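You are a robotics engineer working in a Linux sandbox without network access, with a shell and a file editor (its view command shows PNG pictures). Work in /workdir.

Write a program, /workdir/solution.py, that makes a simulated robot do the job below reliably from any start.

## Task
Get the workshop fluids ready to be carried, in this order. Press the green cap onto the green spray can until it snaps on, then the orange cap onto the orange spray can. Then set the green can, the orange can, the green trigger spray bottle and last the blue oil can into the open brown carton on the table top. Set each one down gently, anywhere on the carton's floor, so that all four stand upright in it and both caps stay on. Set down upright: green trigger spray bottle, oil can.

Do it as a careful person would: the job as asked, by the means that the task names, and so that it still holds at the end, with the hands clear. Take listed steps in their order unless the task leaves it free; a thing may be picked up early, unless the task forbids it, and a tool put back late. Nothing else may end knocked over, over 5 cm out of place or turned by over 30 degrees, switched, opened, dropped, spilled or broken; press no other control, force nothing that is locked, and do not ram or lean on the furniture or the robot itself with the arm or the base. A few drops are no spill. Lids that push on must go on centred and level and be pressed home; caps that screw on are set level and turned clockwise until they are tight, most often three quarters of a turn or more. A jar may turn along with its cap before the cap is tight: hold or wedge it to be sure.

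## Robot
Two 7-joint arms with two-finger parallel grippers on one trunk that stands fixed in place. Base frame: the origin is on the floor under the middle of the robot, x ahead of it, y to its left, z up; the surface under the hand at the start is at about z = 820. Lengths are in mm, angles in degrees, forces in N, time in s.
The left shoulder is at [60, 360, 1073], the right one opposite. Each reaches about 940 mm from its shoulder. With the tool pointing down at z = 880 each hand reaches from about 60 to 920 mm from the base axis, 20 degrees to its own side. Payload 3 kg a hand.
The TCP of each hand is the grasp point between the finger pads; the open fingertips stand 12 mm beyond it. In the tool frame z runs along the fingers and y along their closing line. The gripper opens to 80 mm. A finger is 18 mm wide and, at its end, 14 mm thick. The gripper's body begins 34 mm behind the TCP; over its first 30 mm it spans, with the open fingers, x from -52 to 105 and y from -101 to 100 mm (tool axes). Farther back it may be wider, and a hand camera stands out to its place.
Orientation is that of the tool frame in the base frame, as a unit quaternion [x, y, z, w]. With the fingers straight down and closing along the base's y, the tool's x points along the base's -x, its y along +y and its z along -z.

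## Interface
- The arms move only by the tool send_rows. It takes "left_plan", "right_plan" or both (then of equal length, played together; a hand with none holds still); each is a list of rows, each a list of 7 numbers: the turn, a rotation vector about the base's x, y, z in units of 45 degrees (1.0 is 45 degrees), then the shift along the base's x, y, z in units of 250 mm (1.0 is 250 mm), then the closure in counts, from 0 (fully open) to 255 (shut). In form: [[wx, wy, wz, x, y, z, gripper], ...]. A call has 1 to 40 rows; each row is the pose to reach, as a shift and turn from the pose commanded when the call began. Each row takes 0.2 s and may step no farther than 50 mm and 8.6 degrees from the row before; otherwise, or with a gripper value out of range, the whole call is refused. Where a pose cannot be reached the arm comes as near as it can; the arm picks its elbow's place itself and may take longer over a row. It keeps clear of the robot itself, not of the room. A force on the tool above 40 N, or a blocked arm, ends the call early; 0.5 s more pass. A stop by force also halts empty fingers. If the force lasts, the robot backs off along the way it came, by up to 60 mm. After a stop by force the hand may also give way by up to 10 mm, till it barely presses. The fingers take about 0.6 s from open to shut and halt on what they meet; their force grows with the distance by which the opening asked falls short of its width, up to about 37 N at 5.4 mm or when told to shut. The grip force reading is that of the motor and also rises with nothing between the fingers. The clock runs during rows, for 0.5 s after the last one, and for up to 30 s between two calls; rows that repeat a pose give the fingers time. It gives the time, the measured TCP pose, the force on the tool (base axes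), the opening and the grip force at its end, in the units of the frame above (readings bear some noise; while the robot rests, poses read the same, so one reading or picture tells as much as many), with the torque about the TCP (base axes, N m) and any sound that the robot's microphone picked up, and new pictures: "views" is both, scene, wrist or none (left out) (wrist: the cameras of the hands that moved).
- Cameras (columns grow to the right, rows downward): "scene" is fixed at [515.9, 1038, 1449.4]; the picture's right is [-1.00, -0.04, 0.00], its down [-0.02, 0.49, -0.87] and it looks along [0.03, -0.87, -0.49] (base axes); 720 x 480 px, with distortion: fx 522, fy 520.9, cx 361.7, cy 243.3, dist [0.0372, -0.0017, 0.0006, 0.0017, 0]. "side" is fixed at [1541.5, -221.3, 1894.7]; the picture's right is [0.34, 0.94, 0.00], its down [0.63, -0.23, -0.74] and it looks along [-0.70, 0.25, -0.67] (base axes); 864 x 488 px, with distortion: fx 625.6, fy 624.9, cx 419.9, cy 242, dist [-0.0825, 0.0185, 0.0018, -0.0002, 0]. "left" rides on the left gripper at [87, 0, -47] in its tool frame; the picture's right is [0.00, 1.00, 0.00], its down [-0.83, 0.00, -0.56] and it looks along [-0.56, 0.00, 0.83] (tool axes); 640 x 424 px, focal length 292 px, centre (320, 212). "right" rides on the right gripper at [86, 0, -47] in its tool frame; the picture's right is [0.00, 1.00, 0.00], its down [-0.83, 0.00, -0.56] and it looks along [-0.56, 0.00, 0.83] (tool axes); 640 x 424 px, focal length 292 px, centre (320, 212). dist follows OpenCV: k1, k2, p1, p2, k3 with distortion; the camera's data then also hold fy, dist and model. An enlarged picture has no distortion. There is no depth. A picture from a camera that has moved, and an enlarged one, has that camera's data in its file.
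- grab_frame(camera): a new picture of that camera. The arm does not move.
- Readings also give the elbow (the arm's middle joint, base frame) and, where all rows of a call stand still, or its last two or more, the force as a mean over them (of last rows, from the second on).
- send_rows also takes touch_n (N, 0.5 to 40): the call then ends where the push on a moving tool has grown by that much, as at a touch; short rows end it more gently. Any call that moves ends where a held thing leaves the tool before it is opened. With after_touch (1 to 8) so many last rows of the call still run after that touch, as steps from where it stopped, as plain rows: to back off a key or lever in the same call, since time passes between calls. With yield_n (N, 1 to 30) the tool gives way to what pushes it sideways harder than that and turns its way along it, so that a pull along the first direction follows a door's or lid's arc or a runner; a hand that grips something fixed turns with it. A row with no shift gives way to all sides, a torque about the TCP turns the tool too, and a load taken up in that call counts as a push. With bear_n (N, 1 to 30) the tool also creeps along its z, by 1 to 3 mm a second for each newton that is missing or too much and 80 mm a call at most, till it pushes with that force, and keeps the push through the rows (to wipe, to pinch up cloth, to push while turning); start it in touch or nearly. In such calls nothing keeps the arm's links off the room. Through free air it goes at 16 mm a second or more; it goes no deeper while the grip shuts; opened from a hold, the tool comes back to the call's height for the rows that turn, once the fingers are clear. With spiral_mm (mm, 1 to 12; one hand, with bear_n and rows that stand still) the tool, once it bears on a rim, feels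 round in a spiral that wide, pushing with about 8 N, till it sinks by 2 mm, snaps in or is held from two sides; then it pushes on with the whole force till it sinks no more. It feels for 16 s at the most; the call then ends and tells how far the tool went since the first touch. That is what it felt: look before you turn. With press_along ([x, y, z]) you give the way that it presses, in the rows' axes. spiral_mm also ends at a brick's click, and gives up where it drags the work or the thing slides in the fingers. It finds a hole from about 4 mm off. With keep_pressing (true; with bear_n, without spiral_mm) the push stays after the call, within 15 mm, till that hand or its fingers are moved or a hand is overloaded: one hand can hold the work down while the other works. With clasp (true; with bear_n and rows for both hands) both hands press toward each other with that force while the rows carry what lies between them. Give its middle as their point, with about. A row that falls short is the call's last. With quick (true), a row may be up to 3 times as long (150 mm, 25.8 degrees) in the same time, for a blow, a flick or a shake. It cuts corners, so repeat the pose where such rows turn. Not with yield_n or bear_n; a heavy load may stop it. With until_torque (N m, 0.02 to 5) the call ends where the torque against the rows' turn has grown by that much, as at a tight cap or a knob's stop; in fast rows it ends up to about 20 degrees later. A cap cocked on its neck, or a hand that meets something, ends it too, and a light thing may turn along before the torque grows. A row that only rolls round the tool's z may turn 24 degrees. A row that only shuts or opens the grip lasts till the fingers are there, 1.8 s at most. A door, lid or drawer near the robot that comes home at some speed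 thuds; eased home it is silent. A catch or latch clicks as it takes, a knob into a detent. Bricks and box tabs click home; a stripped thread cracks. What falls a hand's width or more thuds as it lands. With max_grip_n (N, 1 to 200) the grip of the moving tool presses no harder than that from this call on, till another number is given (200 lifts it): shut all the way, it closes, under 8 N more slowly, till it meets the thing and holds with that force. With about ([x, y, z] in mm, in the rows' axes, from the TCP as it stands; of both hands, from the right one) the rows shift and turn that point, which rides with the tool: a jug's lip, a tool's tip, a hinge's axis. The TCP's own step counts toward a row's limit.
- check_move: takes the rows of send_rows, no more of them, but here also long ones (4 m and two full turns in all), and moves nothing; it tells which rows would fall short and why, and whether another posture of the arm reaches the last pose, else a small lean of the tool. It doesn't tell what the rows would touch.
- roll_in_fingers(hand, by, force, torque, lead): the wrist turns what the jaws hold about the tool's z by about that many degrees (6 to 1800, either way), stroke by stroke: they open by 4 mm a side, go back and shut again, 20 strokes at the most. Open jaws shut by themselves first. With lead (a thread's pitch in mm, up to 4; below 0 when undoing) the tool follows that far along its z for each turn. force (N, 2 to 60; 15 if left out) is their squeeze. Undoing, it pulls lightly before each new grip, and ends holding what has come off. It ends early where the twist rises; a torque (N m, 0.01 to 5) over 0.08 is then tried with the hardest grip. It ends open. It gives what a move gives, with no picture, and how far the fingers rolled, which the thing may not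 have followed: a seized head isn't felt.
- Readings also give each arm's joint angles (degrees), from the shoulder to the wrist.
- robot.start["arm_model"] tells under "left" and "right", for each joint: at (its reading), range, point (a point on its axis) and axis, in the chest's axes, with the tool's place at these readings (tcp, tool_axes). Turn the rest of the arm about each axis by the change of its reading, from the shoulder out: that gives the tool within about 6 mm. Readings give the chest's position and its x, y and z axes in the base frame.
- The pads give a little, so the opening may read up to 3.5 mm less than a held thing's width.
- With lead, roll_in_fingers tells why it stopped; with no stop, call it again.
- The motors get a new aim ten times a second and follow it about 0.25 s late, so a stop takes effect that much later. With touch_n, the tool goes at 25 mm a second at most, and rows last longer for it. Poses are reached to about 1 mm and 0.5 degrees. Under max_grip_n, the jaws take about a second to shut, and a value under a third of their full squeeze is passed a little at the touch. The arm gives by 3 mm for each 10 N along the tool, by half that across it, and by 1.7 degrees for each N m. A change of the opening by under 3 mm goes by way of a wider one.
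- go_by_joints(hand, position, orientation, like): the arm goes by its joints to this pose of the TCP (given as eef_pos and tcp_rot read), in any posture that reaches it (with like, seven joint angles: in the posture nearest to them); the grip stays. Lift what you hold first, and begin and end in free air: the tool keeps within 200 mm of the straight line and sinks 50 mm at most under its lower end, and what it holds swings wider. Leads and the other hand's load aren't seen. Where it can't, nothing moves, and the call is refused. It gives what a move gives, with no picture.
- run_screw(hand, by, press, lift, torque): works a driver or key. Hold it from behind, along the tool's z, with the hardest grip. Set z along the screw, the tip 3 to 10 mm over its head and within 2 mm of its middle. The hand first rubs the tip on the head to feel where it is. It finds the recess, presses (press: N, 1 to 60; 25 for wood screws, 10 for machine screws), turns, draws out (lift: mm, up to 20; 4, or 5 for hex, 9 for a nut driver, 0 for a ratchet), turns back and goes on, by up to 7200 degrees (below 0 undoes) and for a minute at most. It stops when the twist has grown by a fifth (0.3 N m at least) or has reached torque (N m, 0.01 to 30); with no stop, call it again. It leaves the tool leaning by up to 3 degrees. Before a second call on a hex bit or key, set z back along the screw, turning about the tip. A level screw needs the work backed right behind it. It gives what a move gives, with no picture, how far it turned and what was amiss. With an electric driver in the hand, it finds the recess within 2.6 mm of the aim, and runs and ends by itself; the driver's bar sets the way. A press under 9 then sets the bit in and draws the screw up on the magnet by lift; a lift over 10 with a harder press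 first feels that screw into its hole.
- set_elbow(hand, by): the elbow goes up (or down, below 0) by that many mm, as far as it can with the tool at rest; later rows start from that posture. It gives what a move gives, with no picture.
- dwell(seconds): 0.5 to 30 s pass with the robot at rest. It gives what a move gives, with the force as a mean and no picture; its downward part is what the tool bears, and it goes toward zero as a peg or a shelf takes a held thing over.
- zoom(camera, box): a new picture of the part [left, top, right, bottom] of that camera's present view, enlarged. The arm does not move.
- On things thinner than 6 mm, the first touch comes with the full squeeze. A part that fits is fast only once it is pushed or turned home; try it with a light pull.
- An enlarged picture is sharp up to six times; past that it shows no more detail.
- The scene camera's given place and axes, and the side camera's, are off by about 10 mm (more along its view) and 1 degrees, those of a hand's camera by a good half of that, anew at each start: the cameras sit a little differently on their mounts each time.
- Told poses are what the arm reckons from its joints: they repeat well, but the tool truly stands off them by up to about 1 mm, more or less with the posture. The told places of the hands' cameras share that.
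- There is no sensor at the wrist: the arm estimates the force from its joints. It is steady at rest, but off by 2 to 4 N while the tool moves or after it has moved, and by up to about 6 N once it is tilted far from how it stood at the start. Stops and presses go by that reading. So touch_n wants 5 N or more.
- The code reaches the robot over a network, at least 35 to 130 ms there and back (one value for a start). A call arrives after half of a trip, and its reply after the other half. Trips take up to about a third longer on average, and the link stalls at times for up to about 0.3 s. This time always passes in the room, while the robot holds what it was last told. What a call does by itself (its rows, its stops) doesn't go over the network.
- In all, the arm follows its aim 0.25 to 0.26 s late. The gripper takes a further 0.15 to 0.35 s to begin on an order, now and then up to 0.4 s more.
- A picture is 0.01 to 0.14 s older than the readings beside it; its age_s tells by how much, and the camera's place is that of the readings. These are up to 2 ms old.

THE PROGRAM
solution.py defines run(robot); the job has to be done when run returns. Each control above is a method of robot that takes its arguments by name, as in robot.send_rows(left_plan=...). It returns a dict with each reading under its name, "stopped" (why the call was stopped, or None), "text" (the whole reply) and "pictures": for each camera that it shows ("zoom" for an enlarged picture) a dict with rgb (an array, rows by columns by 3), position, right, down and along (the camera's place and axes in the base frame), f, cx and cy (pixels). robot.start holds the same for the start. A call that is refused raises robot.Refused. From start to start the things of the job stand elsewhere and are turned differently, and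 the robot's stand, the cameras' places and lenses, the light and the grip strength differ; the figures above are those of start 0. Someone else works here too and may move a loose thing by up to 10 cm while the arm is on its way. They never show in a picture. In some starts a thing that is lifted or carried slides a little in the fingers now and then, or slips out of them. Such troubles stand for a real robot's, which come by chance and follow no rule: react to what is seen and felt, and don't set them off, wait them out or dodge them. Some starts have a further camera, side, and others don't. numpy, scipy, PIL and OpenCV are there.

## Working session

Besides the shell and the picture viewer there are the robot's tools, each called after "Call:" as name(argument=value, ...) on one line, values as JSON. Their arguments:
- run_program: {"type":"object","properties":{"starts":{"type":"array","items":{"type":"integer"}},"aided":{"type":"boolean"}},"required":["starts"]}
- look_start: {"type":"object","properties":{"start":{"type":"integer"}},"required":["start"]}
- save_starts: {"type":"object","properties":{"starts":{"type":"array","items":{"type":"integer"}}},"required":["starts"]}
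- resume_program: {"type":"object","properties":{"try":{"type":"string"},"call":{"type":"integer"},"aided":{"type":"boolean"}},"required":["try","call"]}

Start 0 reads:
clock: 0.0
left_eef_pos: [449.5, 358.7, 1201.0]
left_tcp_rot: [0.0, 1.0, 0.0, 0.0]
left_contact_force: [0.0, 0.0, 0.0]
left_torque: [0.0, 0.0, 0.0]
left_grip_width: 79.9
left_finger_force: 0.0
left_joint angles: [3.3, -30.8, -2.4, 129.8, -1.3, 81.0, 1.4]
left_elbow: [-31.2, 369.1, 1387.0]
right_eef_pos: [662.2, -198.6, 1166.6]
right_tcp_rot: [0.0, 1.0, 0.0, -0.001]
right_contact_force: [0.0, 0.0, 0.0]
right_torque: [0.0, 0.0, 0.0]
right_grip_width: 79.9
right_finger_force: 0.0
right_joint angles: [10.6, 11.4, 4.9, 89.7, -0.9, 79.0, 15.7]
right_elbow: [199.2, -327.2, 1366.9]
chest position: [-0.1, -0.2, 1073.1]
chest axes: [[1.0, -0.0002, 0.0], [0.0002, 1.0, 0.0], [0.0, 0.0, 1.0]]
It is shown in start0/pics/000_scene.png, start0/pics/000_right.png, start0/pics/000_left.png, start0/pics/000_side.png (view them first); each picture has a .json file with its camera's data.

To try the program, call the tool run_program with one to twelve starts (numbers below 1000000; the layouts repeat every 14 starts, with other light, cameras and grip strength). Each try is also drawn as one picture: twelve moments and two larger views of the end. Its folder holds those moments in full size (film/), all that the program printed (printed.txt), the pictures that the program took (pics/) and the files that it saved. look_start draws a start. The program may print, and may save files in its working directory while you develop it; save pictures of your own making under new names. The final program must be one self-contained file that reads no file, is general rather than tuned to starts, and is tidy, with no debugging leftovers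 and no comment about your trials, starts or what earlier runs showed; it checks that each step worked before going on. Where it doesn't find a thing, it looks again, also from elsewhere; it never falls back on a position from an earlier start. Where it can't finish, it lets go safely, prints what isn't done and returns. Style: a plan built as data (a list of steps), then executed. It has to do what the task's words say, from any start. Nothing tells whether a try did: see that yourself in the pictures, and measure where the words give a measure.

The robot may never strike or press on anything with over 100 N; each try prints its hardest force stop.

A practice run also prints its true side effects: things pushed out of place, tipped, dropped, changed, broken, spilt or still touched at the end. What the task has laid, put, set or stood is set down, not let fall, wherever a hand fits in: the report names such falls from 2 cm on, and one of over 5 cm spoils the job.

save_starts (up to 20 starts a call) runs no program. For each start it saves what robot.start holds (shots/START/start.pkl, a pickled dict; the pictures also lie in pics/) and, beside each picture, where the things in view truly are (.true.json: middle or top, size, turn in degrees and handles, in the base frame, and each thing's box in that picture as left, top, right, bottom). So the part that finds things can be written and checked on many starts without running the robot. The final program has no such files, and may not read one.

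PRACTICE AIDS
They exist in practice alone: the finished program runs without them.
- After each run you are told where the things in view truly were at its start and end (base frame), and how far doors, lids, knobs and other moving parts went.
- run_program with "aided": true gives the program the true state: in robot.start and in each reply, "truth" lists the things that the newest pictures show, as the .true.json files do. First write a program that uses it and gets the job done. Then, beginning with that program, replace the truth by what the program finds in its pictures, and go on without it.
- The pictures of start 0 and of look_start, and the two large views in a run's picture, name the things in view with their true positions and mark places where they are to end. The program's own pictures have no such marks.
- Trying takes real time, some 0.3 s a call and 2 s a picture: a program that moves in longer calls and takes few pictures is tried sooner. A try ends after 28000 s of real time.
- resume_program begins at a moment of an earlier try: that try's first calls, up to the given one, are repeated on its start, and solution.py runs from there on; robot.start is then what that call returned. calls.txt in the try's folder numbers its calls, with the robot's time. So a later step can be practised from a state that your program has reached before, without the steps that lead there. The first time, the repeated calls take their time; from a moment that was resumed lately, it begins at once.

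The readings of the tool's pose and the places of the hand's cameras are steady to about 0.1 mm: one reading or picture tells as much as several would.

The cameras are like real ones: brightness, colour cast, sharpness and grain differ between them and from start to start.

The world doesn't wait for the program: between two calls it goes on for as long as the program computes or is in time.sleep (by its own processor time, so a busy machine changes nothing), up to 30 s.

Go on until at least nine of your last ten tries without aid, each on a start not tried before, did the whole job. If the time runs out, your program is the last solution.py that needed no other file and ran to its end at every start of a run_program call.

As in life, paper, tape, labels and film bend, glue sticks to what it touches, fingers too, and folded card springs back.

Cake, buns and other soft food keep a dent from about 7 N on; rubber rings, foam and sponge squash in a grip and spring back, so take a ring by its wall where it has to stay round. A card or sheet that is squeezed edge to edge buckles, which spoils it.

```bash
cd /workdir; ls -laR . | head -50; nproc; free -g; python3 -c "import cv2, scipy, numpy; print(cv2.__version__, scipy.__version__, numpy.__version__)"; pip list 2>/dev/null | head -80
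```

```text
.:
total 16
drwxr-xr-x  4 agent agent 4096 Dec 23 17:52 .
drwxr-xr-x 22 root  root  4096 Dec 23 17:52 ..
drwxr-xr-x  2 agent agent 4096 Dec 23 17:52 pics
drwxr-xr-x  3 agent agent 4096 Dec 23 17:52 start0

./pics:
total 8
drwxr-xr-x 2 agent agent 4096 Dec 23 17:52 .
drwxr-xr-x 4 agent agent 4096 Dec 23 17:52 ..

./start0:
total 12
drwxr-xr-x 3 agent agent 4096 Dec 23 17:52 .
drwxr-xr-x 4 agent agent 4096 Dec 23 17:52 ..
drwxr-xr-x 2 agent agent 4096 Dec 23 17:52 pics

./start0/pics:
total 1916
drwxr-xr-x 2 agent agent   4096 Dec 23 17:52 .
drwxr-xr-x 3 agent agent   4096 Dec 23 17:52 ..
-rw-r--r-- 1 agent agent    192 Jan  1  1970 000_left.json
-rw-r--r-- 1 agent agent 417054 Jan  1  1970 000_left.png
-rw-r--r-- 1 agent agent    194 Jan  1  1970 000_right.json
-rw-r--r-- 1 agent agent 327284 Jan  1  1970 000_right.png
-rw-r--r-- 1 agent agent    275 Jan  1  1970 000_scene.json
-rw-r--r-- 1 agent agent 553756 Jan  1  1970 000_scene.png
-rw-r--r-- 1 agent agent    276 Jan  1  1970 000_side.json
-rw-r--r-- 1 agent agent 633254 Jan  1  1970 000_side.png
2
               total        used        free      shared  buff/cache   available
Mem:               3           0           3           0           0           3
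Swap:              0           0           0
4.12.0 1.16.1 2.3.5
```

View /workdir/start0/pics/000_scene.png

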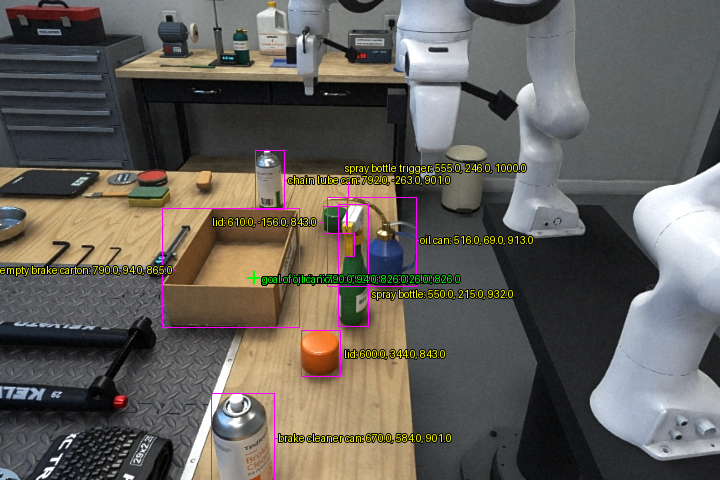

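View /workdir/start0/pics/000_side.png

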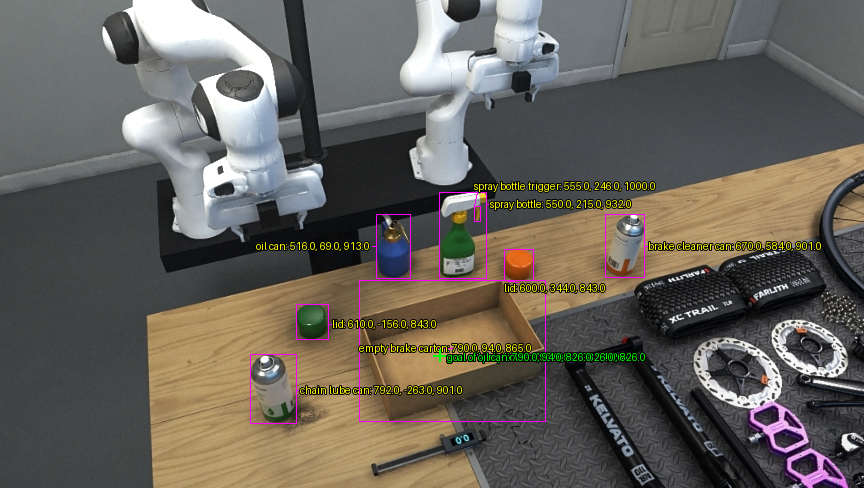

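View /workdir/start0/pics/000_left.png

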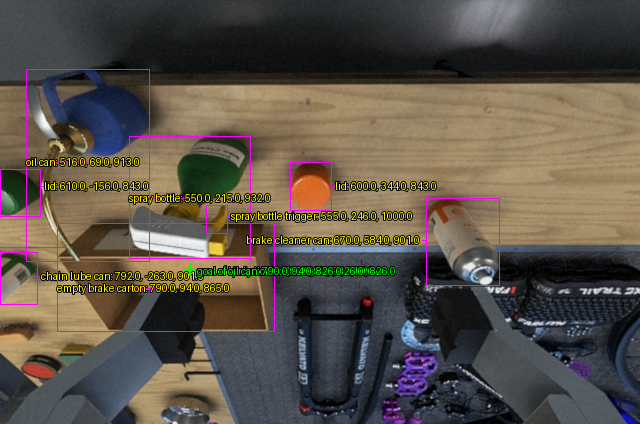

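View /workdir/start0/pics/000_right.png

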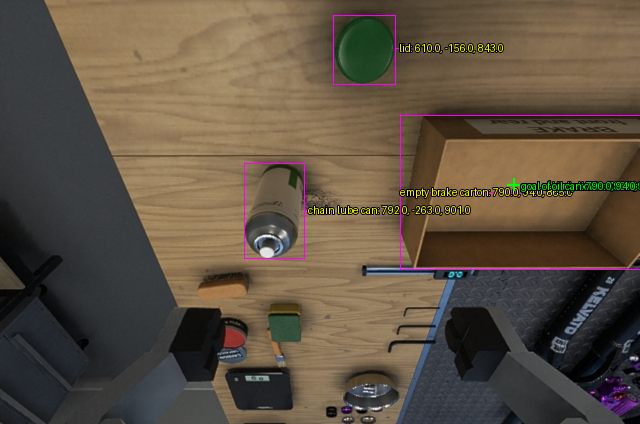

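Call:
save_starts(starts=[0,1,2,3,4,5,6,7,8,9,10,11,12,13,14,15,16,17,18,19])

```text
shots/0: start.pkl, pics/000_scene.true.json, pics/000_right.true.json, pics/000_left.true.json, pics/000_side.true.json
shots/1: start.pkl, pics/000_scene.true.json, pics/000_right.true.json, pics/000_left.true.json, pics/000_side.true.json
shots/2: start.pkl, pics/000_scene.true.json, pics/000_right.true.json, pics/000_left.true.json, pics/000_side.true.json
shots/3: start.pkl, pics/000_scene.true.json, pics/000_right.true.json, pics/000_left.true.json, pics/000_side.true.json
shots/4: start.pkl, pics/000_scene.true.json, pics/000_right.true.json, pics/000_left.true.json, pics/000_side.true.json
shots/5: start.pkl, pics/000_scene.true.json, pics/000_right.true.json, pics/000_left.true.json, pics/000_side.true.json
shots/6: start.pkl, pics/000_scene.true.json, pics/000_right.true.json, pics/000_left.true.json, pics/000_side.true.json
shots/7: start.pkl, pics/000_scene.true.json, pics/000_right.true.json, pics/000_left.true.json, pics/000_side.true.json
shots/8: start.pkl, pics/000_scene.true.json, pics/000_right.true.json, pics/000_left.true.json, pics/000_side.true.json
shots/9: start.pkl, pics/000_scene.true.json, pics/000_right.true.json, pics/000_left.true.json, pics/000_side.true.json
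shots/10: start.pkl, pics/000_scene.true.json, pics/000_right.true.json, pics/000_left.true.json, pics/000_side.true.json
shots/11: start.pkl, pics/000_scene.true.json, pics/000_right.true.json, pics/000_left.true.json, pics/000_side.true.json
shots/12: start.pkl, pics/000_scene.true.json, pics/000_right.true.json, pics/000_left.true.json, pics/000_side.true.json
shots/13: start.pkl, pics/000_scene.true.json, pics/000_right.true.json, pics/000_left.true.json, pics/000_side.true.json
shots/14: start.pkl, pics/000_scene.true.json, pics/000_right.true.json, pics/000_left.true.json, pics/000_side.true.json
shots/15: start.pkl, pics/000_scene.true.json, pics/000_right.true.json, pics/000_left.true.json, pics/000_side.true.json
shots/16: start.pkl, pics/000_scene.true.json, pics/000_right.true.json, pics/000_left.true.json, pics/000_side.true.json
shots/17: start.pkl, pics/000_scene.true.json, pics/000_right.true.json, pics/000_left.true.json, pics/000_side.true.json
shots/18: start.pkl, pics/000_scene.true.json, pics/000_right.true.json, pics/000_left.true.json, pics/000_side.true.json
shots/19: start.pkl, pics/000_scene.true.json, pics/000_right.true.json, pics/000_left.true.json, pics/000_side.true.json
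```

```bash
cd /workdir; cat start0/pics/*.json; ls -R shots | head -40
```

```text
{"position": [362.7, 359.2, 1247.4], "right": [0.002, 1.0, 0.0002], "down": [0.8269, -0.0017, 0.5624], "along": [0.5624, -0.001, -0.8269], "f": 291.5, "cx": 320.0, "cy": 212.0, "age_s": 0.048}{"position": [576.2, -200.1, 1214.1], "right": [0.0025, 1.0, 0.0003], "down": [0.8276, -0.0023, 0.5614], "along": [0.5614, -0.0012, -0.8276], "f": 291.5, "cx": 320.0, "cy": 212.0, "age_s": 0.02}{"position": [515.9, 1038.0, 1449.4], "right": [-0.9993, -0.0382, 0.0], "down": [-0.0188, 0.4902, -0.8714], "along": [0.0333, -0.8708, -0.4906], "f": 522.0, "cx": 361.7, "cy": 243.3, "fy": 520.9, "dist": [0.0372, -0.0017, 0.0006, 0.0017, 0], "model": "radial", "age_s": 0.07}{"position": [1541.5, -221.3, 1894.7], "right": [0.3393, 0.9407, 0.0], "down": [0.6324, -0.2281, -0.7403], "along": [-0.6964, 0.2512, -0.6722], "f": 625.6, "cx": 419.9, "cy": 242.0, "fy": 624.9, "dist": [-0.0825, 0.0185, 0.0018, -0.0002, 0], "model": "radial", "age_s": 0.089}shots:
0
1
10
11
12
13
14
15
16
17
18
19
2
3
4
5
6
7
8
9

shots/0:
pics
start.pkl

shots/0/pics:
000_left.json
000_left.png
000_left.true.json
000_right.json
000_right.png
000_right.true.json
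000_scene.json
000_scene.png
000_scene.true.json
000_side.json
000_side.png
000_side.true.json
```

```bash
cd /workdir; cat shots/0/pics/000_scene.true.json; echo; python3 -c "
import pickle
s=pickle.load(open('shots/0/start.pkl','rb'))
for k,v in s.items():
    if k=='pictures':
        for c,p in v.items(): print(c,{a:(b.shape if a=='rgb' else b) for a,b in p.items()})
    else: print(k,':',v)
"
```

```text
{"time_s": 0.0, "things": [{"name": "chain lube can", "centre": [792.0, -263.0, 901.0], "size": [66.0, 66.0, 162.0], "yaw": 49.0, "tilt": 0, "foot_top_z": [820.0, 981.0], "box": [255, 150, 284, 209]}, {"name": "brake cleaner can", "centre": [670.0, 584.0, 901.0], "size": [66.0, 66.0, 162.0], "yaw": -109.0, "tilt": 0, "foot_top_z": [820.0, 981.0], "box": [211, 393, 274, 489]}, {"name": "empty brake carton", "centre": [790.0, 94.0, 865.0], "size": [320.0, 200.0, 90.0], "yaw": -90.0, "tilt": 0, "foot_top_z": [820.0, 910.0], "box": [162, 208, 299, 327]}, {"name": "spray bottle", "centre": [550.0, 215.0, 932.0], "size": [99.0, 52.0, 225.0], "yaw": -99.0, "tilt": 0, "foot_top_z": [820.0, 1045.0], "box": [338, 204, 368, 326]}, {"name": "oil can", "centre": [516.0, 69.0, 913.0], "size": [186.0, 78.0, 186.0], "yaw": -179.0, "tilt": 0, "foot_top_z": [820.0, 1006.0], "handles": [[425.0, 67.0, 880.0]], "box": [327, 197, 416, 286]}, {"name": "spray bottle trigger", "centre": [555.0, 246.0, 1000.0], "handles": [[556.0, 252.0, 995.0]], "moves": "turns", "axis": [-0.99, 0.15, 0.0], "pivot": [554.0, 241.0, 1023.0], "now": -0.0, "shut_open": [0.0, 20.0], "box": [345, 233, 354, 256]}, {"name": "lid", "centre": [610.0, -156.0, 843.0], "size": [66.0, 66.0, 46.0], "yaw": -90.0, "tilt": 0, "foot_top_z": [820.0, 865.0], "box": [323, 206, 347, 233]}, {"name": "lid", "centre": [600.0, 344.0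, 843.0], "size": [66.0, 66.0, 46.0], "yaw": -90.0, "tilt": 0, "foot_top_z": [820.0, 865.0], "box": [301, 330, 340, 376]}]}
stopped : None
text : clock: 0.0
left_eef_pos: [449.5, 358.7, 1201.0]
left_tcp_rot: [0.0, 1.0, 0.0, 0.0]
left_contact_force: [0.0, 0.0, 0.0]
left_torque: [0.0, 0.0, 0.0]
left_grip_width: 79.9
left_finger_force: 0.0
left_joint angles: [3.3, -30.8, -2.4, 129.8, -1.3, 81.0, 1.4]
left_elbow: [-31.2, 369.1, 1387.0]
right_eef_pos: [662.2, -198.6, 1166.6]
right_tcp_rot: [0.0, 1.0, 0.0, -0.001]
right_contact_force: [0.0, 0.0, 0.0]
right_torque: [0.0, 0.0, 0.0]
right_grip_width: 79.9
right_finger_force: 0.0
right_joint angles: [10.6, 11.4, 4.9, 89.7, -0.9, 79.0, 15.7]
right_elbow: [199.2, -327.2, 1366.9]
chest position: [-0.1, -0.2, 1073.1]
chest axes: [[1.0, -0.0002, 0.0], [0.0002, 1.0, 0.0], [0.0, 0.0, 1.0]]
clock : 0.0
left_eef_pos : [449.5, 358.7, 1201.0]
left_tcp_rot : [0.0, 1.0, 0.0, 0.0]
left_contact_force : [0.0, 0.0, 0.0]
left_torque : [0.0, 0.0, 0.0]
left_grip_width : 79.9
left_finger_force : 0.0
left_joint angles : [3.3, -30.8, -2.4, 129.8, -1.3, 81.0, 1.4]
left_elbow : [-31.2, 369.1, 1387.0]
right_eef_pos : [662.2, -198.6, 1166.6]
right_tcp_rot : [0.0, 1.0, 0.0, -0.001]
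right_contact_force : [0.0, 0.0, 0.0]
right_torque : [0.0, 0.0, 0.0]
right_grip_width : 79.9
right_finger_force : 0.0
right_joint angles : [10.6, 11.4, 4.9, 89.7, -0.9, 79.0, 15.7]
right_elbow : [199.2, -327.2, 1366.9]
chest position : [-0.1, -0.2, 1073.1]
chest axes : [[1.0, -0.0002, 0.0], [0.0002, 1.0, 0.0], [0.0, 0.0, 1.0]]
scene {'position': array([ 515.9, 1038. , 1449.4]), 'right': array([-0.9993, -0.0382,  0.    ]), 'down': array([-0.0188,  0.4902, -0.8714]), 'along': array([ 0.0333, -0.8708, -0.4906]), 'f': 522.0, 'cx': 361.7, 'cy': 243.3, 'fy': 520.9, 'dist': array([ 0.0372, -0.0017,  0.0006,  0.0017,  0.    ]), 'model': 'radial', 'age_s': 0.07, 'rgb': (480, 720, 3)}
right {'position': array([ 576.2, -200.1, 1214.1]), 'right': array([2.5e-03, 1.0e+00, 3.0e-04]), 'down': array([ 0.8276, -0.0023,  0.5614]), 'along': array([ 0.5614, -0.0012, -0.8276]), 'f': 291.5, 'cx': 320.0, 'cy': 212.0, 'age_s': 0.02, 'rgb': (424, 640, 3)}
left {'position': array([ 362.7,  359.2, 1247.4]), 'right': array([2.e-03, 1.e+00, 2.e-04]), 'down': array([ 0.8269, -0.0017,  0.5624]), 'along': array([ 0.5624, -0.001 , -0.8269]), 'f': 291.5, 'cx': 320.0, 'cy': 212.0, 'age_s': 0.048, 'rgb': (424, 640, 3)}
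side {'position': array([1541.5, -221.3, 1894.7]), 'right': array([0.3393, 0.9407, 0.    ]), 'down': array([ 0.6324, -0.2281, -0.7403]), 'along': array([-0.6964,  0.2512, -0.6722]), 'f': 625.6, 'cx': 419.9, 'cy': 242.0, 'fy': 624.9, 'dist': array([-0.0825,  0.0185,  0.0018, -0.0002,  0.    ]), 'model': 'radial', 'age_s': 0.089, 'rgb': (488, 864, 3)}
arm_model : {'left': {'at': [3.28, -30.81, -2.4, 129.8, -1.26, 80.99, 1.41], 'range': [[-164.0, 164.0], [-99.0, 99.0], [-164.0, 164.0], [6.0, 174.0], [-164.0, 164.0], [-33.0, 179.0], [-209.0, 119.0]], 'point': [[60.0, 360.0, 0.0], [60.0, 360.0, 0.0], [-101.6, 369.3, 271.4], [-30.7, 368.7, 313.6], [361.4, 360.8, 334.9], [361.4, 360.8, 334.9], [449.4, 358.6, 227.9]], 'axis': [[0.0, 0.0, -1.0], [0.0573, 0.9984, 0.0], [0.5113, -0.0293, -0.8589], [0.0213, 0.9995, -0.0215], [-0.9874, 0.0244, 0.1567], [0.0247, 0.9997, 0.0003], [0.0001, -0.0003, 1.0]], 'slides': [False, False, False, False, False, False, False], 'tcp': [449.4, 358.7, 127.9], 'tool_axes': [[-1.0, 0.0002, 0.0001], [0.0002, 1.0, 0.0003], [-0.0001, 0.0003, -1.0]]}, 'right': {'at': [10.64, 11.38, 4.9, 89.75, -0.94, 78.96, 15.66], 'range': [[-164.0, 164.0], [-99.0, 99.0], [-164.0, 164.0], [6.0, 174.0], [-164.0, 164.0], [-33.0, 179.0], [-209.0, 119.0]], 'point': [[60.0, -360.0, 0.0], [60.0, -360.0, 0.0], [121.3, -348.5, 309.8], [199.2, -326.7, 293.6], [577.8, -222.3, 300.6], [577.8, -222.3, 300.6], [662.4, -198.5, 193.6]], 'axis': [[0.0, 0.0, 1.0], [-0.1846, 0.9828, 0.0], [0.194, 0.0364, 0.9803], [-0.2662, 0.9638, 0.0169], [0.945, 0.2644, -0.1923], [-0.2693, 0.9631, 0.0008], [-0.0011, 0.0005, -1.0]], 'slides': [False, False, False, False, False, False, False], 'tcp': [662.3, -198.5, 93.6], 'tool_axes': [[-1.0, 0.0006, 0.0011], [0.0006, 1.0, 0.0005], [-0.0011, 0.0005, -1.0]]}}
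```

```bash
cd /workdir; mkdir -p dev; cat > dev/mont.py <<'E'
import sys, cv2, numpy as np
def mont(ims, cols, w=None):
    if w: ims=[cv2.resize(i,(w,int(round(i.shape[0]*w/i.shape[1]))),interpolation=cv2.INTER_AREA) for i in ims]
    H=max(i.shape[0] for i in ims); W=max(i.shape[1] for i in ims)
    rows=(len(ims)+cols-1)//cols
    out=np.zeros((H*rows,W*cols,3),np.uint8)
    for k,i in enumerate(ims):
        out[(k//cols)*H:(k//cols)*H+i.shape[0],(k%cols)*W:(k%cols)*W+i.shape[1]]=i
    return out
if __name__=='__main__':
    out,cols,w=sys.argv[1],int(sys.argv[2]),int(sys.argv[3])
    ims=[]
    for f in sys.argv[4:]:
        i=cv2.imread(f); 
        cv2.putText(i,f[-32:],(5,18),0,0.6,(0,255,255),2)
        ims.append(i)
    cv2.imwrite(out,mont(ims,cols,w))
E
python3 dev/mont.py dev/m1.png 3 640 shots/{1,2,3,4,5,6,7,8,9}/pics/000_scene.png;  python3 dev/mont.py dev/m2.png 3 640 shots/{10,11,12,13,14,15}/pics/000_scene.png
```

```text
(no output)
```

View /workdir/dev/m1.png

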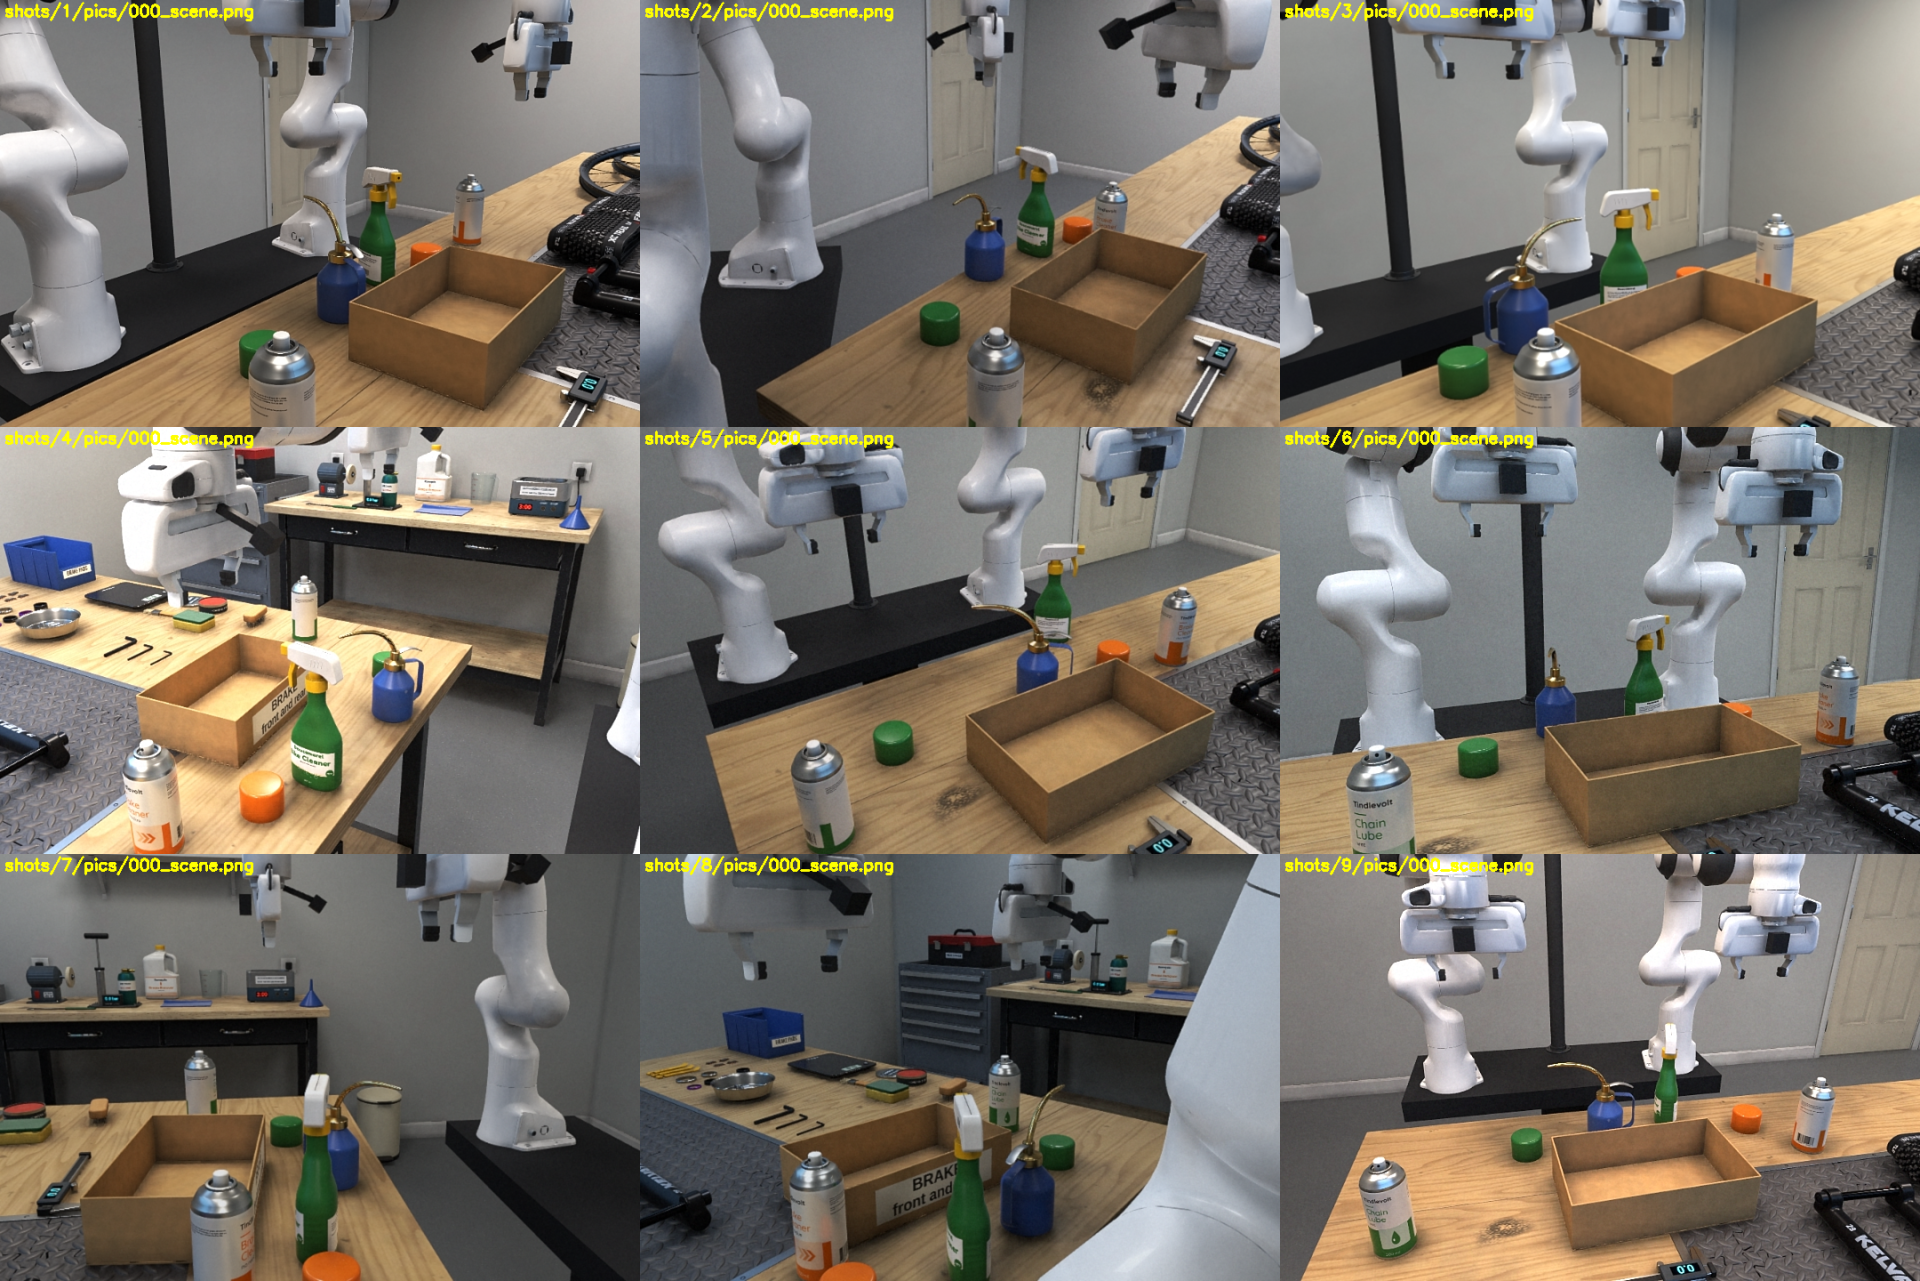

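```bash
cd /workdir; cat > dev/truth.py <<'E'
import json,glob,pickle
def truth(s):
    T={}
    for f in sorted(glob.glob(f'/workdir/shots/{s}/pics/*.true.json')):
        for t in json.load(open(f))['things']:
            k=(t['name'],tuple(t['centre']))
            T.setdefault(k,dict(t,cams=[]))['cams'].append(f.split('_')[-1][:-10])
    return list(T.values())
if __name__=='__main__':
  for s in range(20):
    st=pickle.load(open(f'/workdir/shots/{s}/start.pkl','rb'))
    print('--',s,'L',st['left_eef_pos'],'R',st['right_eef_pos'],'scene',st['pictures']['scene']['position'],'side',st['pictures'].get('side',{}).get('position'))
    for t in sorted(truth(s),key=lambda t:t['name']):
        if 'trigger' in t['name']: continue
        print('  ',t['name'][:12].ljust(12),[int(a) for a in t['centre']],[int(a) for a in t.get('size')],t.get('yaw'),''.join(c[:2]+' ' for c in t['cams']))
E
python3 dev/truth.py
```

```text
-- 0 L [449.5, 358.7, 1201.0] R [662.2, -198.6, 1166.6] scene [ 515.9 1038.  1449.4] side [1541.5 -221.3 1894.7]
   brake cleane [670, 584, 901] [66, 66, 162] -109.0 le ri sc si 
   chain lube c [792, -263, 901] [66, 66, 162] 49.0 le ri sc si 
   empty brake  [790, 94, 865] [320, 200, 90] -90.0 le ri sc si 
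   lid          [610, -156, 843] [66, 66, 46] -90.0 le ri sc si 
   lid          [600, 344, 843] [66, 66, 46] -90.0 le ri sc si 
   oil can      [516, 69, 913] [186, 78, 186] -179.0 le ri sc si 
   spray bottle [550, 215, 932] [99, 52, 225] -99.0 le ri sc si 
-- 1 L [632.2, 187.1, 1179.7] R [482.2, -261.2, 1226.1] scene [ 963.7 -832.4 1232.4] side [1117.2   18.2 1760.4]
   brake cleane [444, 406, 901] [66, 66, 162] 177.0 le ri sc si 
   chain lube c [625, -455, 901] [66, 66, 162] -115.0 le ri sc si 
   empty brake  [640, -60, 865] [320, 200, 90] -90.0 le ri sc si 
   lid          [450, 190, 843] [66, 66, 46] -90.0 le ri sc si 
   lid          [460, -310, 843] [66, 66, 46] -90.0 le ri sc si 
   oil can      [417, -93, 913] [186, 78, 186] -22.0 le ri sc si Traceback (most recent call last):
  File "/workdir/dev/truth.py", line 15, in <module>
    print('  ',t['name'][:12].ljust(12),[int(a) for a in t['centre']],[int(a) for a in t.get('size')],t.get('yaw'),''.join(c[:2]+' ' for c in t['cams']))
                                                                                       ~~~~~^^^^^^^^
TypeError: 'NoneType' object is not iterable
```

```bash
cd /workdir; sed -i "s/if 'trigger' in t\['name'\]: continue/if 'size' not in t:\n            if 'trigger' not in t['name']: print(t)\n            continue/" dev/truth.py; python3 dev/truth.py | cut -c1-150
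```

```text
-- 0 L [449.5, 358.7, 1201.0] R [662.2, -198.6, 1166.6] scene [ 515.9 1038.  1449.4] side [1541.5 -221.3 1894.7]
   brake cleane [670, 584, 901] [66, 66, 162] -109.0 le ri sc si 
   chain lube c [792, -263, 901] [66, 66, 162] 49.0 le ri sc si 
   empty brake  [790, 94, 865] [320, 200, 90] -90.0 le ri sc si 
   lid          [610, -156, 843] [66, 66, 46] -90.0 le ri sc si 
   lid          [600, 344, 843] [66, 66, 46] -90.0 le ri sc si 
   oil can      [516, 69, 913] [186, 78, 186] -179.0 le ri sc si 
   spray bottle [550, 215, 932] [99, 52, 225] -99.0 le ri sc si 
-- 1 L [632.2, 187.1, 1179.7] R [482.2, -261.2, 1226.1] scene [ 963.7 -832.4 1232.4] side [1117.2   18.2 1760.4]
   brake cleane [444, 406, 901] [66, 66, 162] 177.0 le ri sc si 
   chain lube c [625, -455, 901] [66, 66, 162] -115.0 le ri sc si 
   empty brake  [640, -60, 865] [320, 200, 90] -90.0 le ri sc si 
   lid          [450, 190, 843] [66, 66, 46] -90.0 le ri sc si 
   lid          [460, -310, 843] [66, 66, 46] -90.0 le ri sc si 
   oil can      [417, -93, 913] [186, 78, 186] -22.0 le ri sc si 
{'name': 'red rebound knob', 'centre': [737.0, 310.0, 839.0], 'handles': [[736.0, 310.0, 839.0]], 'moves': 'turns', 'axis': [-1.0, 0.02, -0.02], 'pivo
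   spray bottle [418, 60, 932] [99, 52, 225] 158.0 le ri sc si 
   thru axle    [760, 233, 864] [23, 23, 165] -41.0 le ri sc si 
-- 2 L [477.7, 232.7, 1189.5] R [641.5, -219.2, 1218.9] scene [ 293.8 -864.1 1317.4] side [ 889.9  776.  1853.4]
   4 mm hex key [836, -312, 822] [74, 29, 4] -135.0 le ri sc si 
   brake cleane [742, 191, 901] [66, 66, 162] -26.0 le ri sc si 
   chain lube c [401, -332, 901] [66, 66, 162] 118.0 le ri sc si 
   empty brake  [655, -55, 865] [320, 200, 90] -135.0 le ri sc si 
   lid          [708, 282, 843] [66, 66, 46] -135.0 le ri sc si 
   oil can      [453, 109, 913] [186, 78, 186] 53.0 le ri sc si 
   slide gauge  [709, -228, 826] [220, 58, 12] -135.0 le ri sc si 
{'name': 'sliding jaw', 'centre': [764.0, -197.0, 828.0], 'handles': [[758.0, -206.0, 831.0]], 'moves': 'slides', 'axis': [-0.71, -0.71, 0.0], 'now': 
   spray bottle [590, 230, 932] [99, 52, 225] -52.0 le ri sc si 
-- 3 L [499.2, 181.9, 1258.6] R [615.5, -217.9, 1230.7] scene [1208.4 -585.4 1207.2] side [ 310.9 -688.5 1493.7]
   brake cleane [696, 334, 901] [66, 66, 162] -170.0 le ri sc si 
   chain lube c [813, -285, 901] [66, 66, 162] -106.0 le ri sc si 
   empty brake  [766, 0, 865] [320, 200, 90] -90.0 le ri sc si 
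   lid          [586, -250, 843] [66, 66, 46] -90.0 le ri sc si 
   lid          [576, 250, 843] [66, 66, 46] -90.0 le ri sc si 
   oil can      [536, -90, 913] [186, 78, 186] -90.0 le ri sc si 
   spray bottle [572, 78, 932] [99, 52, 225] -127.0 le ri sc si 
-- 4 L [599.9, 292.4, 1166.3] R [581.4, -189.9, 1256.6] scene [ 171.2  805.9 1370. ] side [1089.5 -336.6 1777.5]
   brake cleane [639, 378, 901] [66, 66, 162] -176.0 le ri sc si 
   chain lube c [834, -351, 901] [66, 66, 162] -30.0 le ri sc si 
   empty brake  [757, 34, 865] [320, 200, 90] -87.0 le ri sc si 
   lid          [560, 250, 843] [66, 66, 46] -90.0 le ri sc si 
   lid          [570, -250, 843] [66, 66, 46] -90.0 le ri sc si 
   oil can      [513, -77, 913] [186, 78, 186] -122.0 le ri sc si 
   spray bottle [532, 152, 932] [99, 52, 225] 177.0 le ri sc si 
   thru axle    [910, 383, 864] [23, 23, 165] -41.0 le ri sc si 
-- 5 L [637.4, 218.8, 1178.8] R [558.9, -265.2, 1169.0] scene [1276.6 -488.4 1388.2] side [ 1399.2 -1170.1  1927. ]
   brake cleane [667, 369, 901] [66, 66, 162] 95.0 le ri sc si 
   chain lube c [743, -397, 901] [66, 66, 162] -109.0 le ri sc si 
   empty brake  [809, 0, 865] [320, 200, 90] -90.0 le ri sc si 
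   lid          [629, -250, 843] [66, 66, 46] -90.0 le ri sc si 
   lid          [619, 250, 843] [66, 66, 46] -90.0 le ri sc si 
   oil can      [598, 34, 913] [186, 78, 186] 55.0 le ri sc si 
   spray bottle [461, 231, 932] [99, 52, 225] -133.0 le ri sc si 
   thru axle    [860, 383, 864] [23, 23, 165] -41.0 le ri sc si 
-- 6 L [578.5, 191.5, 1177.8] R [478.0, -193.2, 1208.9] scene [1275.5 -361.  1207.2] side [ 888.8 -610.  1613.9]
   brake cleane [519, 395, 901] [66, 66, 162] 4.0 le ri sc si 
   chain lube c [673, -381, 901] [66, 66, 162] 89.0 le ri sc si 
   empty brake  [590, 9, 865] [320, 200, 90] -90.0 le ri sc si 
   lid          [410, -241, 843] [66, 66, 46] -90.0 le ri sc si 
   lid          [400, 259, 843] [66, 66, 46] -90.0 le ri sc si 
   oil can      [321, -85, 913] [186, 78, 186] 159.0 le ri sc si 
{'name': 'red rebound knob', 'centre': [687.0, 360.0, 839.0], 'handles': [[686.0, 360.0, 839.0]], 'moves': 'turns', 'axis': [-1.0, 0.02, -0.02], 'pivo
   spray bottle [333, 101, 932] [99, 52, 225] -73.0 le ri sc si 
   thru axle    [710, 283, 864] [23, 23, 165] -41.0 le ri sc si 
-- 7 L [465.1, 237.3, 1223.3] R [637.0, -224.0, 1208.9] scene [ 681.8  820.7 1216.7] side [1066.4 -319.8 1716. ]
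   brake cleane [715, 305, 901] [66, 66, 162] -95.0 le ri sc si 
   chain lube c [782, -325, 901] [66, 66, 162] -70.0 le ri sc si 
   empty brake  [771, 48, 865] [320, 200, 90] -96.0 le ri sc si 
   lid          [610, -191, 843] [66, 66, 46] -90.0 le ri sc si 
   lid          [600, 309, 843] [66, 66, 46] -90.0 le ri sc si 
   oil can      [526, 24, 913] [186, 78, 186] -48.0 le ri sc si 
   spray bottle [600, 196, 932] [99, 52, 225] 77.0 le ri sc si 
-- 8 L [513.8, 245.8, 1212.4] R [530.3, -258.2, 1180.3] scene [  -1.8  618.4 1264.1] side [ 871.5  450.2 1560. ]
   brake cleane [539, 222, 901] [66, 66, 162] -178.0 le ri sc si 
   chain lube c [628, -323, 901] [66, 66, 162] -148.0 le ri sc si 
   empty brake  [616, -1, 865] [320, 200, 90] -101.0 le ri sc si 
   lid          [460, -245, 843] [66, 66, 46] -90.0 le ri sc si 
   lid          [450, 255, 843] [66, 66, 46] -90.0 le ri sc si 
   oil can      [394, -61, 913] [186, 78, 186] 96.0 le ri sc si 
   spray bottle [393, 107, 932] [99, 52, 225] 136.0 le ri sc si 
   thru axle    [760, 333, 864] [23, 23, 165] -41.0 le ri sc si 
-- 9 L [591.5, 323.7, 1179.9] R [607.9, -245.3, 1204.1] scene [1465.  -199.4 1386.7] side [ 900.2  793.6 1537.9]
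   brake cleane [698, 429, 901] [66, 66, 162] -83.0 le ri sc si 
   chain lube c [823, -388, 901] [66, 66, 162] 94.0 le ri sc si 
   empty brake  [792, 40, 865] [320, 200, 90] -88.0 le ri sc si 
   lid          [600, 335, 843] [66, 66, 46] -90.0 le ri sc si 
   lid          [610, -165, 843] [66, 66, 46] -90.0 le ri sc si 
   oil can      [578, -20, 913] [186, 78, 186] 89.0 le ri sc si 
   spray bottle [524, 166, 932] [99, 52, 225] -18.0 le ri sc si 
-- 10 L [640.0, 281.1, 1188.3] R [473.5, -264.7, 1188.7] scene [ 281.2  893.6 1400. ] side [ 951.5 -507.1 1770.2]
   brake cleane [543, 415, 901] [66, 66, 162] 65.0 le ri sc si 
   chain lube c [659, -475, 901] [66, 66, 162] 149.0 le ri sc si 
   empty brake  [639, 5, 865] [320, 200, 90] 87.0 le ri sc si 
   lid          [469, -250, 843] [66, 66, 46] -90.0 le ri sc si 
   lid          [459, 250, 843] [66, 66, 46] -90.0 le ri sc si 
   oil can      [363, -52, 913] [186, 78, 186] -9.0 le ri sc si 
{'name': 'red rebound knob', 'centre': [687.0, 461.0, 839.0], 'handles': [[686.0, 461.0, 839.0]], 'moves': 'turns', 'axis': [-1.0, 0.02, -0.02], 'pivo
   spray bottle [388, 122, 932] [99, 52, 225] 180.0 le ri sc si 
   suspension f [894, 387, 855] [70, 403, 185] -39.0 le ri sc si 
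   thru axle    [710, 383, 864] [23, 23, 165] -41.0 le ri sc si 
-- 11 L [589.1, 141.0, 1181.5] R [544.4, -361.1, 1256.5] scene [1516.3  467.5 1425.2] side [1133.9 -216.7 1608.5]
   brake cleane [798, 169, 901] [66, 66, 162] -41.0 le ri sc si 
   chain lube c [412, -426, 901] [66, 66, 162] 161.0 le ri sc si 
   empty brake  [614, -143, 865] [320, 200, 90] 45.0 le ri sc si 
   lid          [696, 201, 843] [66, 66, 46] -135.0 le ri sc si 
   oil can      [399, -56, 913] [186, 78, 186] -38.0 le ri sc si 
   parts brush  [580, -495, 837] [95, 36, 34] -125.0 le ri sc si 
   spray bottle [510, 142, 932] [99, 52, 225] 0.0 le ri sc si 
-- 12 L [476.8, 89.6, 1201.4] R [520.4, -389.5, 1220.0] scene [ 997.9 -962.2 1358.4] side [1111.  -462.8 1825.1]
   brake cleane [674, 278, 901] [66, 66, 162] -69.0 le ri sc si 
   chain lube c [872, -519, 901] [66, 66, 162] 25.0 le ri sc si 
   empty brake  [790, -129, 865] [320, 200, 90] -90.0 le ri sc si 
   lid          [600, 121, 843] [66, 66, 46] -90.0 le ri sc si 
   lid          [610, -379, 843] [66, 66, 46] -90.0 le ri sc si 
   oil can      [611, -208, 913] [186, 78, 186] -99.0 le ri sc si 
   spray bottle [618, -40, 932] [99, 52, 225] 179.0 le ri sc si 
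-- 13 L [498.6, 327.2, 1162.2] R [565.1, -167.0, 1251.1] scene [1112.6  777.2 1410.7] side [1275.   -89.8 1709.1]
   brake cleane [635, 447, 901] [66, 66, 162] 164.0 le ri sc si 
   chain lube c [827, -302, 901] [66, 66, 162] -38.0 le ri sc si 
   empty brake  [786, -47, 865] [320, 200, 90] -79.0 le ri sc si 
   lid          [600, 282, 843] [66, 66, 46] -90.0 le ri sc si 
   lid          [610, -218, 843] [66, 66, 46] -90.0 le ri sc si 
   oil can      [523, 95, 913] [186, 78, 186] 6.0 le ri sc si 
   spray bottle [683, 323, 932] [99, 52, 225] -103.0 le ri sc si 
-- 14 L [441.3, 265.0, 1252.6] R [642.0, -194.5, 1222.9] scene [1453.1 -195.8 1335.8] side [ 973.2 -403.  1751.3]
   brake cleane [670, 584, 901] [66, 66, 162] -109.0 le ri sc si 
   chain lube c [792, -263, 901] [66, 66, 162] 49.0 le ri sc si 
   empty brake  [790, 94, 865] [320, 200, 90] -90.0 le ri sc si 
   lid          [610, -156, 843] [66, 66, 46] -90.0 le ri sc si 
   lid          [600, 344, 843] [66, 66, 46] -90.0 le ri sc si 
   oil can      [516, 69, 913] [186, 78, 186] -179.0 le ri sc si 
   spray bottle [550, 215, 932] [99, 52, 225] -99.0 le ri sc si 
-- 15 L [643.5, 263.8, 1230.7] R [522.2, -207.4, 1229.1] scene [ 541.7  899.8 1318.2] side [ 946.  -479.9 1759.2]
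   brake cleane [444, 406, 901] [66, 66, 162] 177.0 le ri sc si 
   chain lube c [625, -455, 901] [66, 66, 162] -115.0 le ri sc si 
   empty brake  [640, -60, 865] [320, 200, 90] -90.0 le ri sc si 
   folded tyre  [698, 498, 857] [230, 143, 74] -91.0 le ri sc si 
   lid          [460, -310, 843] [66, 66, 46] -90.0 le ri sc si 
   lid          [450, 190, 843] [66, 66, 46] -90.0 le ri sc si 
   oil can      [417, -93, 913] [186, 78, 186] -22.0 le ri sc si 
{'name': 'red rebound knob', 'centre': [737.0, 310.0, 839.0], 'handles': [[736.0, 310.0, 839.0]], 'moves': 'turns', 'axis': [-1.0, 0.02, -0.02], 'pivo
   spray bottle [418, 60, 932] [99, 52, 225] 158.0 le ri sc si 
   thru axle    [760, 233, 864] [23, 23, 165] -41.0 le ri sc si 
-- 16 L [517.0, 208.4, 1199.8] R [487.0, -243.5, 1223.5] scene [ 813.7  708.1 1315.4] side [ 914.9 -696.  1981. ]
   brake cleane [742, 191, 901] [66, 66, 162] -26.0 le ri sc si 
   chain lube c [401, -332, 901] [66, 66, 162] 118.0 le ri sc si 
   empty brake  [655, -55, 865] [320, 200, 90] -135.0 le ri sc si 
   lid          [708, 282, 843] [66, 66, 46] -135.0 le ri sc si 
   lid          [362, -79, 843] [66, 66, 46] -135.0 le ri sc si 
   oil can      [453, 109, 913] [186, 78, 186] 53.0 le ri sc si 
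   spray bottle [590, 230, 932] [99, 52, 225] -52.0 le ri sc si 
-- 17 L [648.0, 224.1, 1247.3] R [629.4, -200.7, 1185.8] scene [ 156.3 1084.  1499.6] side [1040.7  480.8 1659.8]
   brake cleane [696, 334, 901] [66, 66, 162] -170.0 le ri sc si 
   chain lube c [813, -285, 901] [66, 66, 162] -106.0 le ri sc si 
   empty brake  [766, 0, 865] [320, 200, 90] -90.0 le ri sc si 
   lid          [586, -250, 843] [66, 66, 46] -90.0 le ri sc si 
   lid          [576, 250, 843] [66, 66, 46] -90.0 le ri sc si 
   oil can      [536, -90, 913] [186, 78, 186] -90.0 le ri sc si 
   spray bottle [572, 78, 932] [99, 52, 225] -127.0 le ri sc si 
-- 18 L [626.1, 258.3, 1246.1] R [630.5, -222.4, 1237.5] scene [  839.9 -1247.8  1239.8] side [ 918.  -552.7 1740.4]
   brake cleane [639, 378, 901] [66, 66, 162] -176.0 le ri sc si 
   chain lube c [834, -351, 901] [66, 66, 162] -30.0 le ri sc si 
   empty brake  [757, 34, 865] [320, 200, 90] -87.0 le ri sc si 
   lid          [570, -250, 843] [66, 66, 46] -90.0 le ri sc si 
   lid          [560, 250, 843] [66, 66, 46] -90.0 le ri sc si 
   oil can      [513, -77, 913] [186, 78, 186] -122.0 le ri sc si 
   spray bottle [532, 152, 932] [99, 52, 225] 177.0 le ri sc si 
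-- 19 L [624.1, 227.8, 1158.8] R [627.3, -209.9, 1232.8] scene [1182.3 -660.9 1265.5] side [1368.5 -513.6 1902. ]
   brake cleane [667, 369, 901] [66, 66, 162] 95.0 le ri sc si 
   chain lube c [743, -397, 901] [66, 66, 162] -109.0 le ri sc si 
   empty brake  [809, 0, 865] [320, 200, 90] -90.0 le ri sc si 
   lid          [619, 250, 843] [66, 66, 46] -90.0 le ri sc si 
   lid          [629, -250, 843] [66, 66, 46] -90.0 le ri sc si 
   oil can      [598, 34, 913] [186, 78, 186] 55.0 le ri sc si 
{'name': 'red rebound knob', 'centre': [837.0, 460.0, 839.0], 'handles': [[836.0, 460.0, 839.0]], 'moves': 'turns', 'axis': [-1.0, 0.02, -0.02], 'pivo
   spray bottle [461, 231, 932] [99, 52, 225] -133.0 le ri sc si 
   thru axle    [860, 383, 864] [23, 23, 165] -41.0 le ri sc si 
```

```bash
cd /workdir; python3 dev/mont.py dev/m1.png 2 860 shots/{2,11,8,13}/pics/000_side.png; python3 - <<'E'
import cv2
a=cv2.imread('/workdir/shots/2/pics/000_scene.png')[140:480,280:660]
b=cv2.imread('/workdir/shots/3/pics/000_scene.png')[180:480,160:600]
a=cv2.resize(a,None,fx=2.5,fy=2.5,interpolation=cv2.INTER_CUBIC);b=cv2.resize(b,None,fx=2.5,fy=2.5,interpolation=cv2.INTER_CUBIC)
import sys; sys.path.insert(0,'/workdir/dev')
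from mont import mont
cv2.imwrite('/workdir/dev/m2.png',mont([a,b],2))
E
```

```text
(no output)
```

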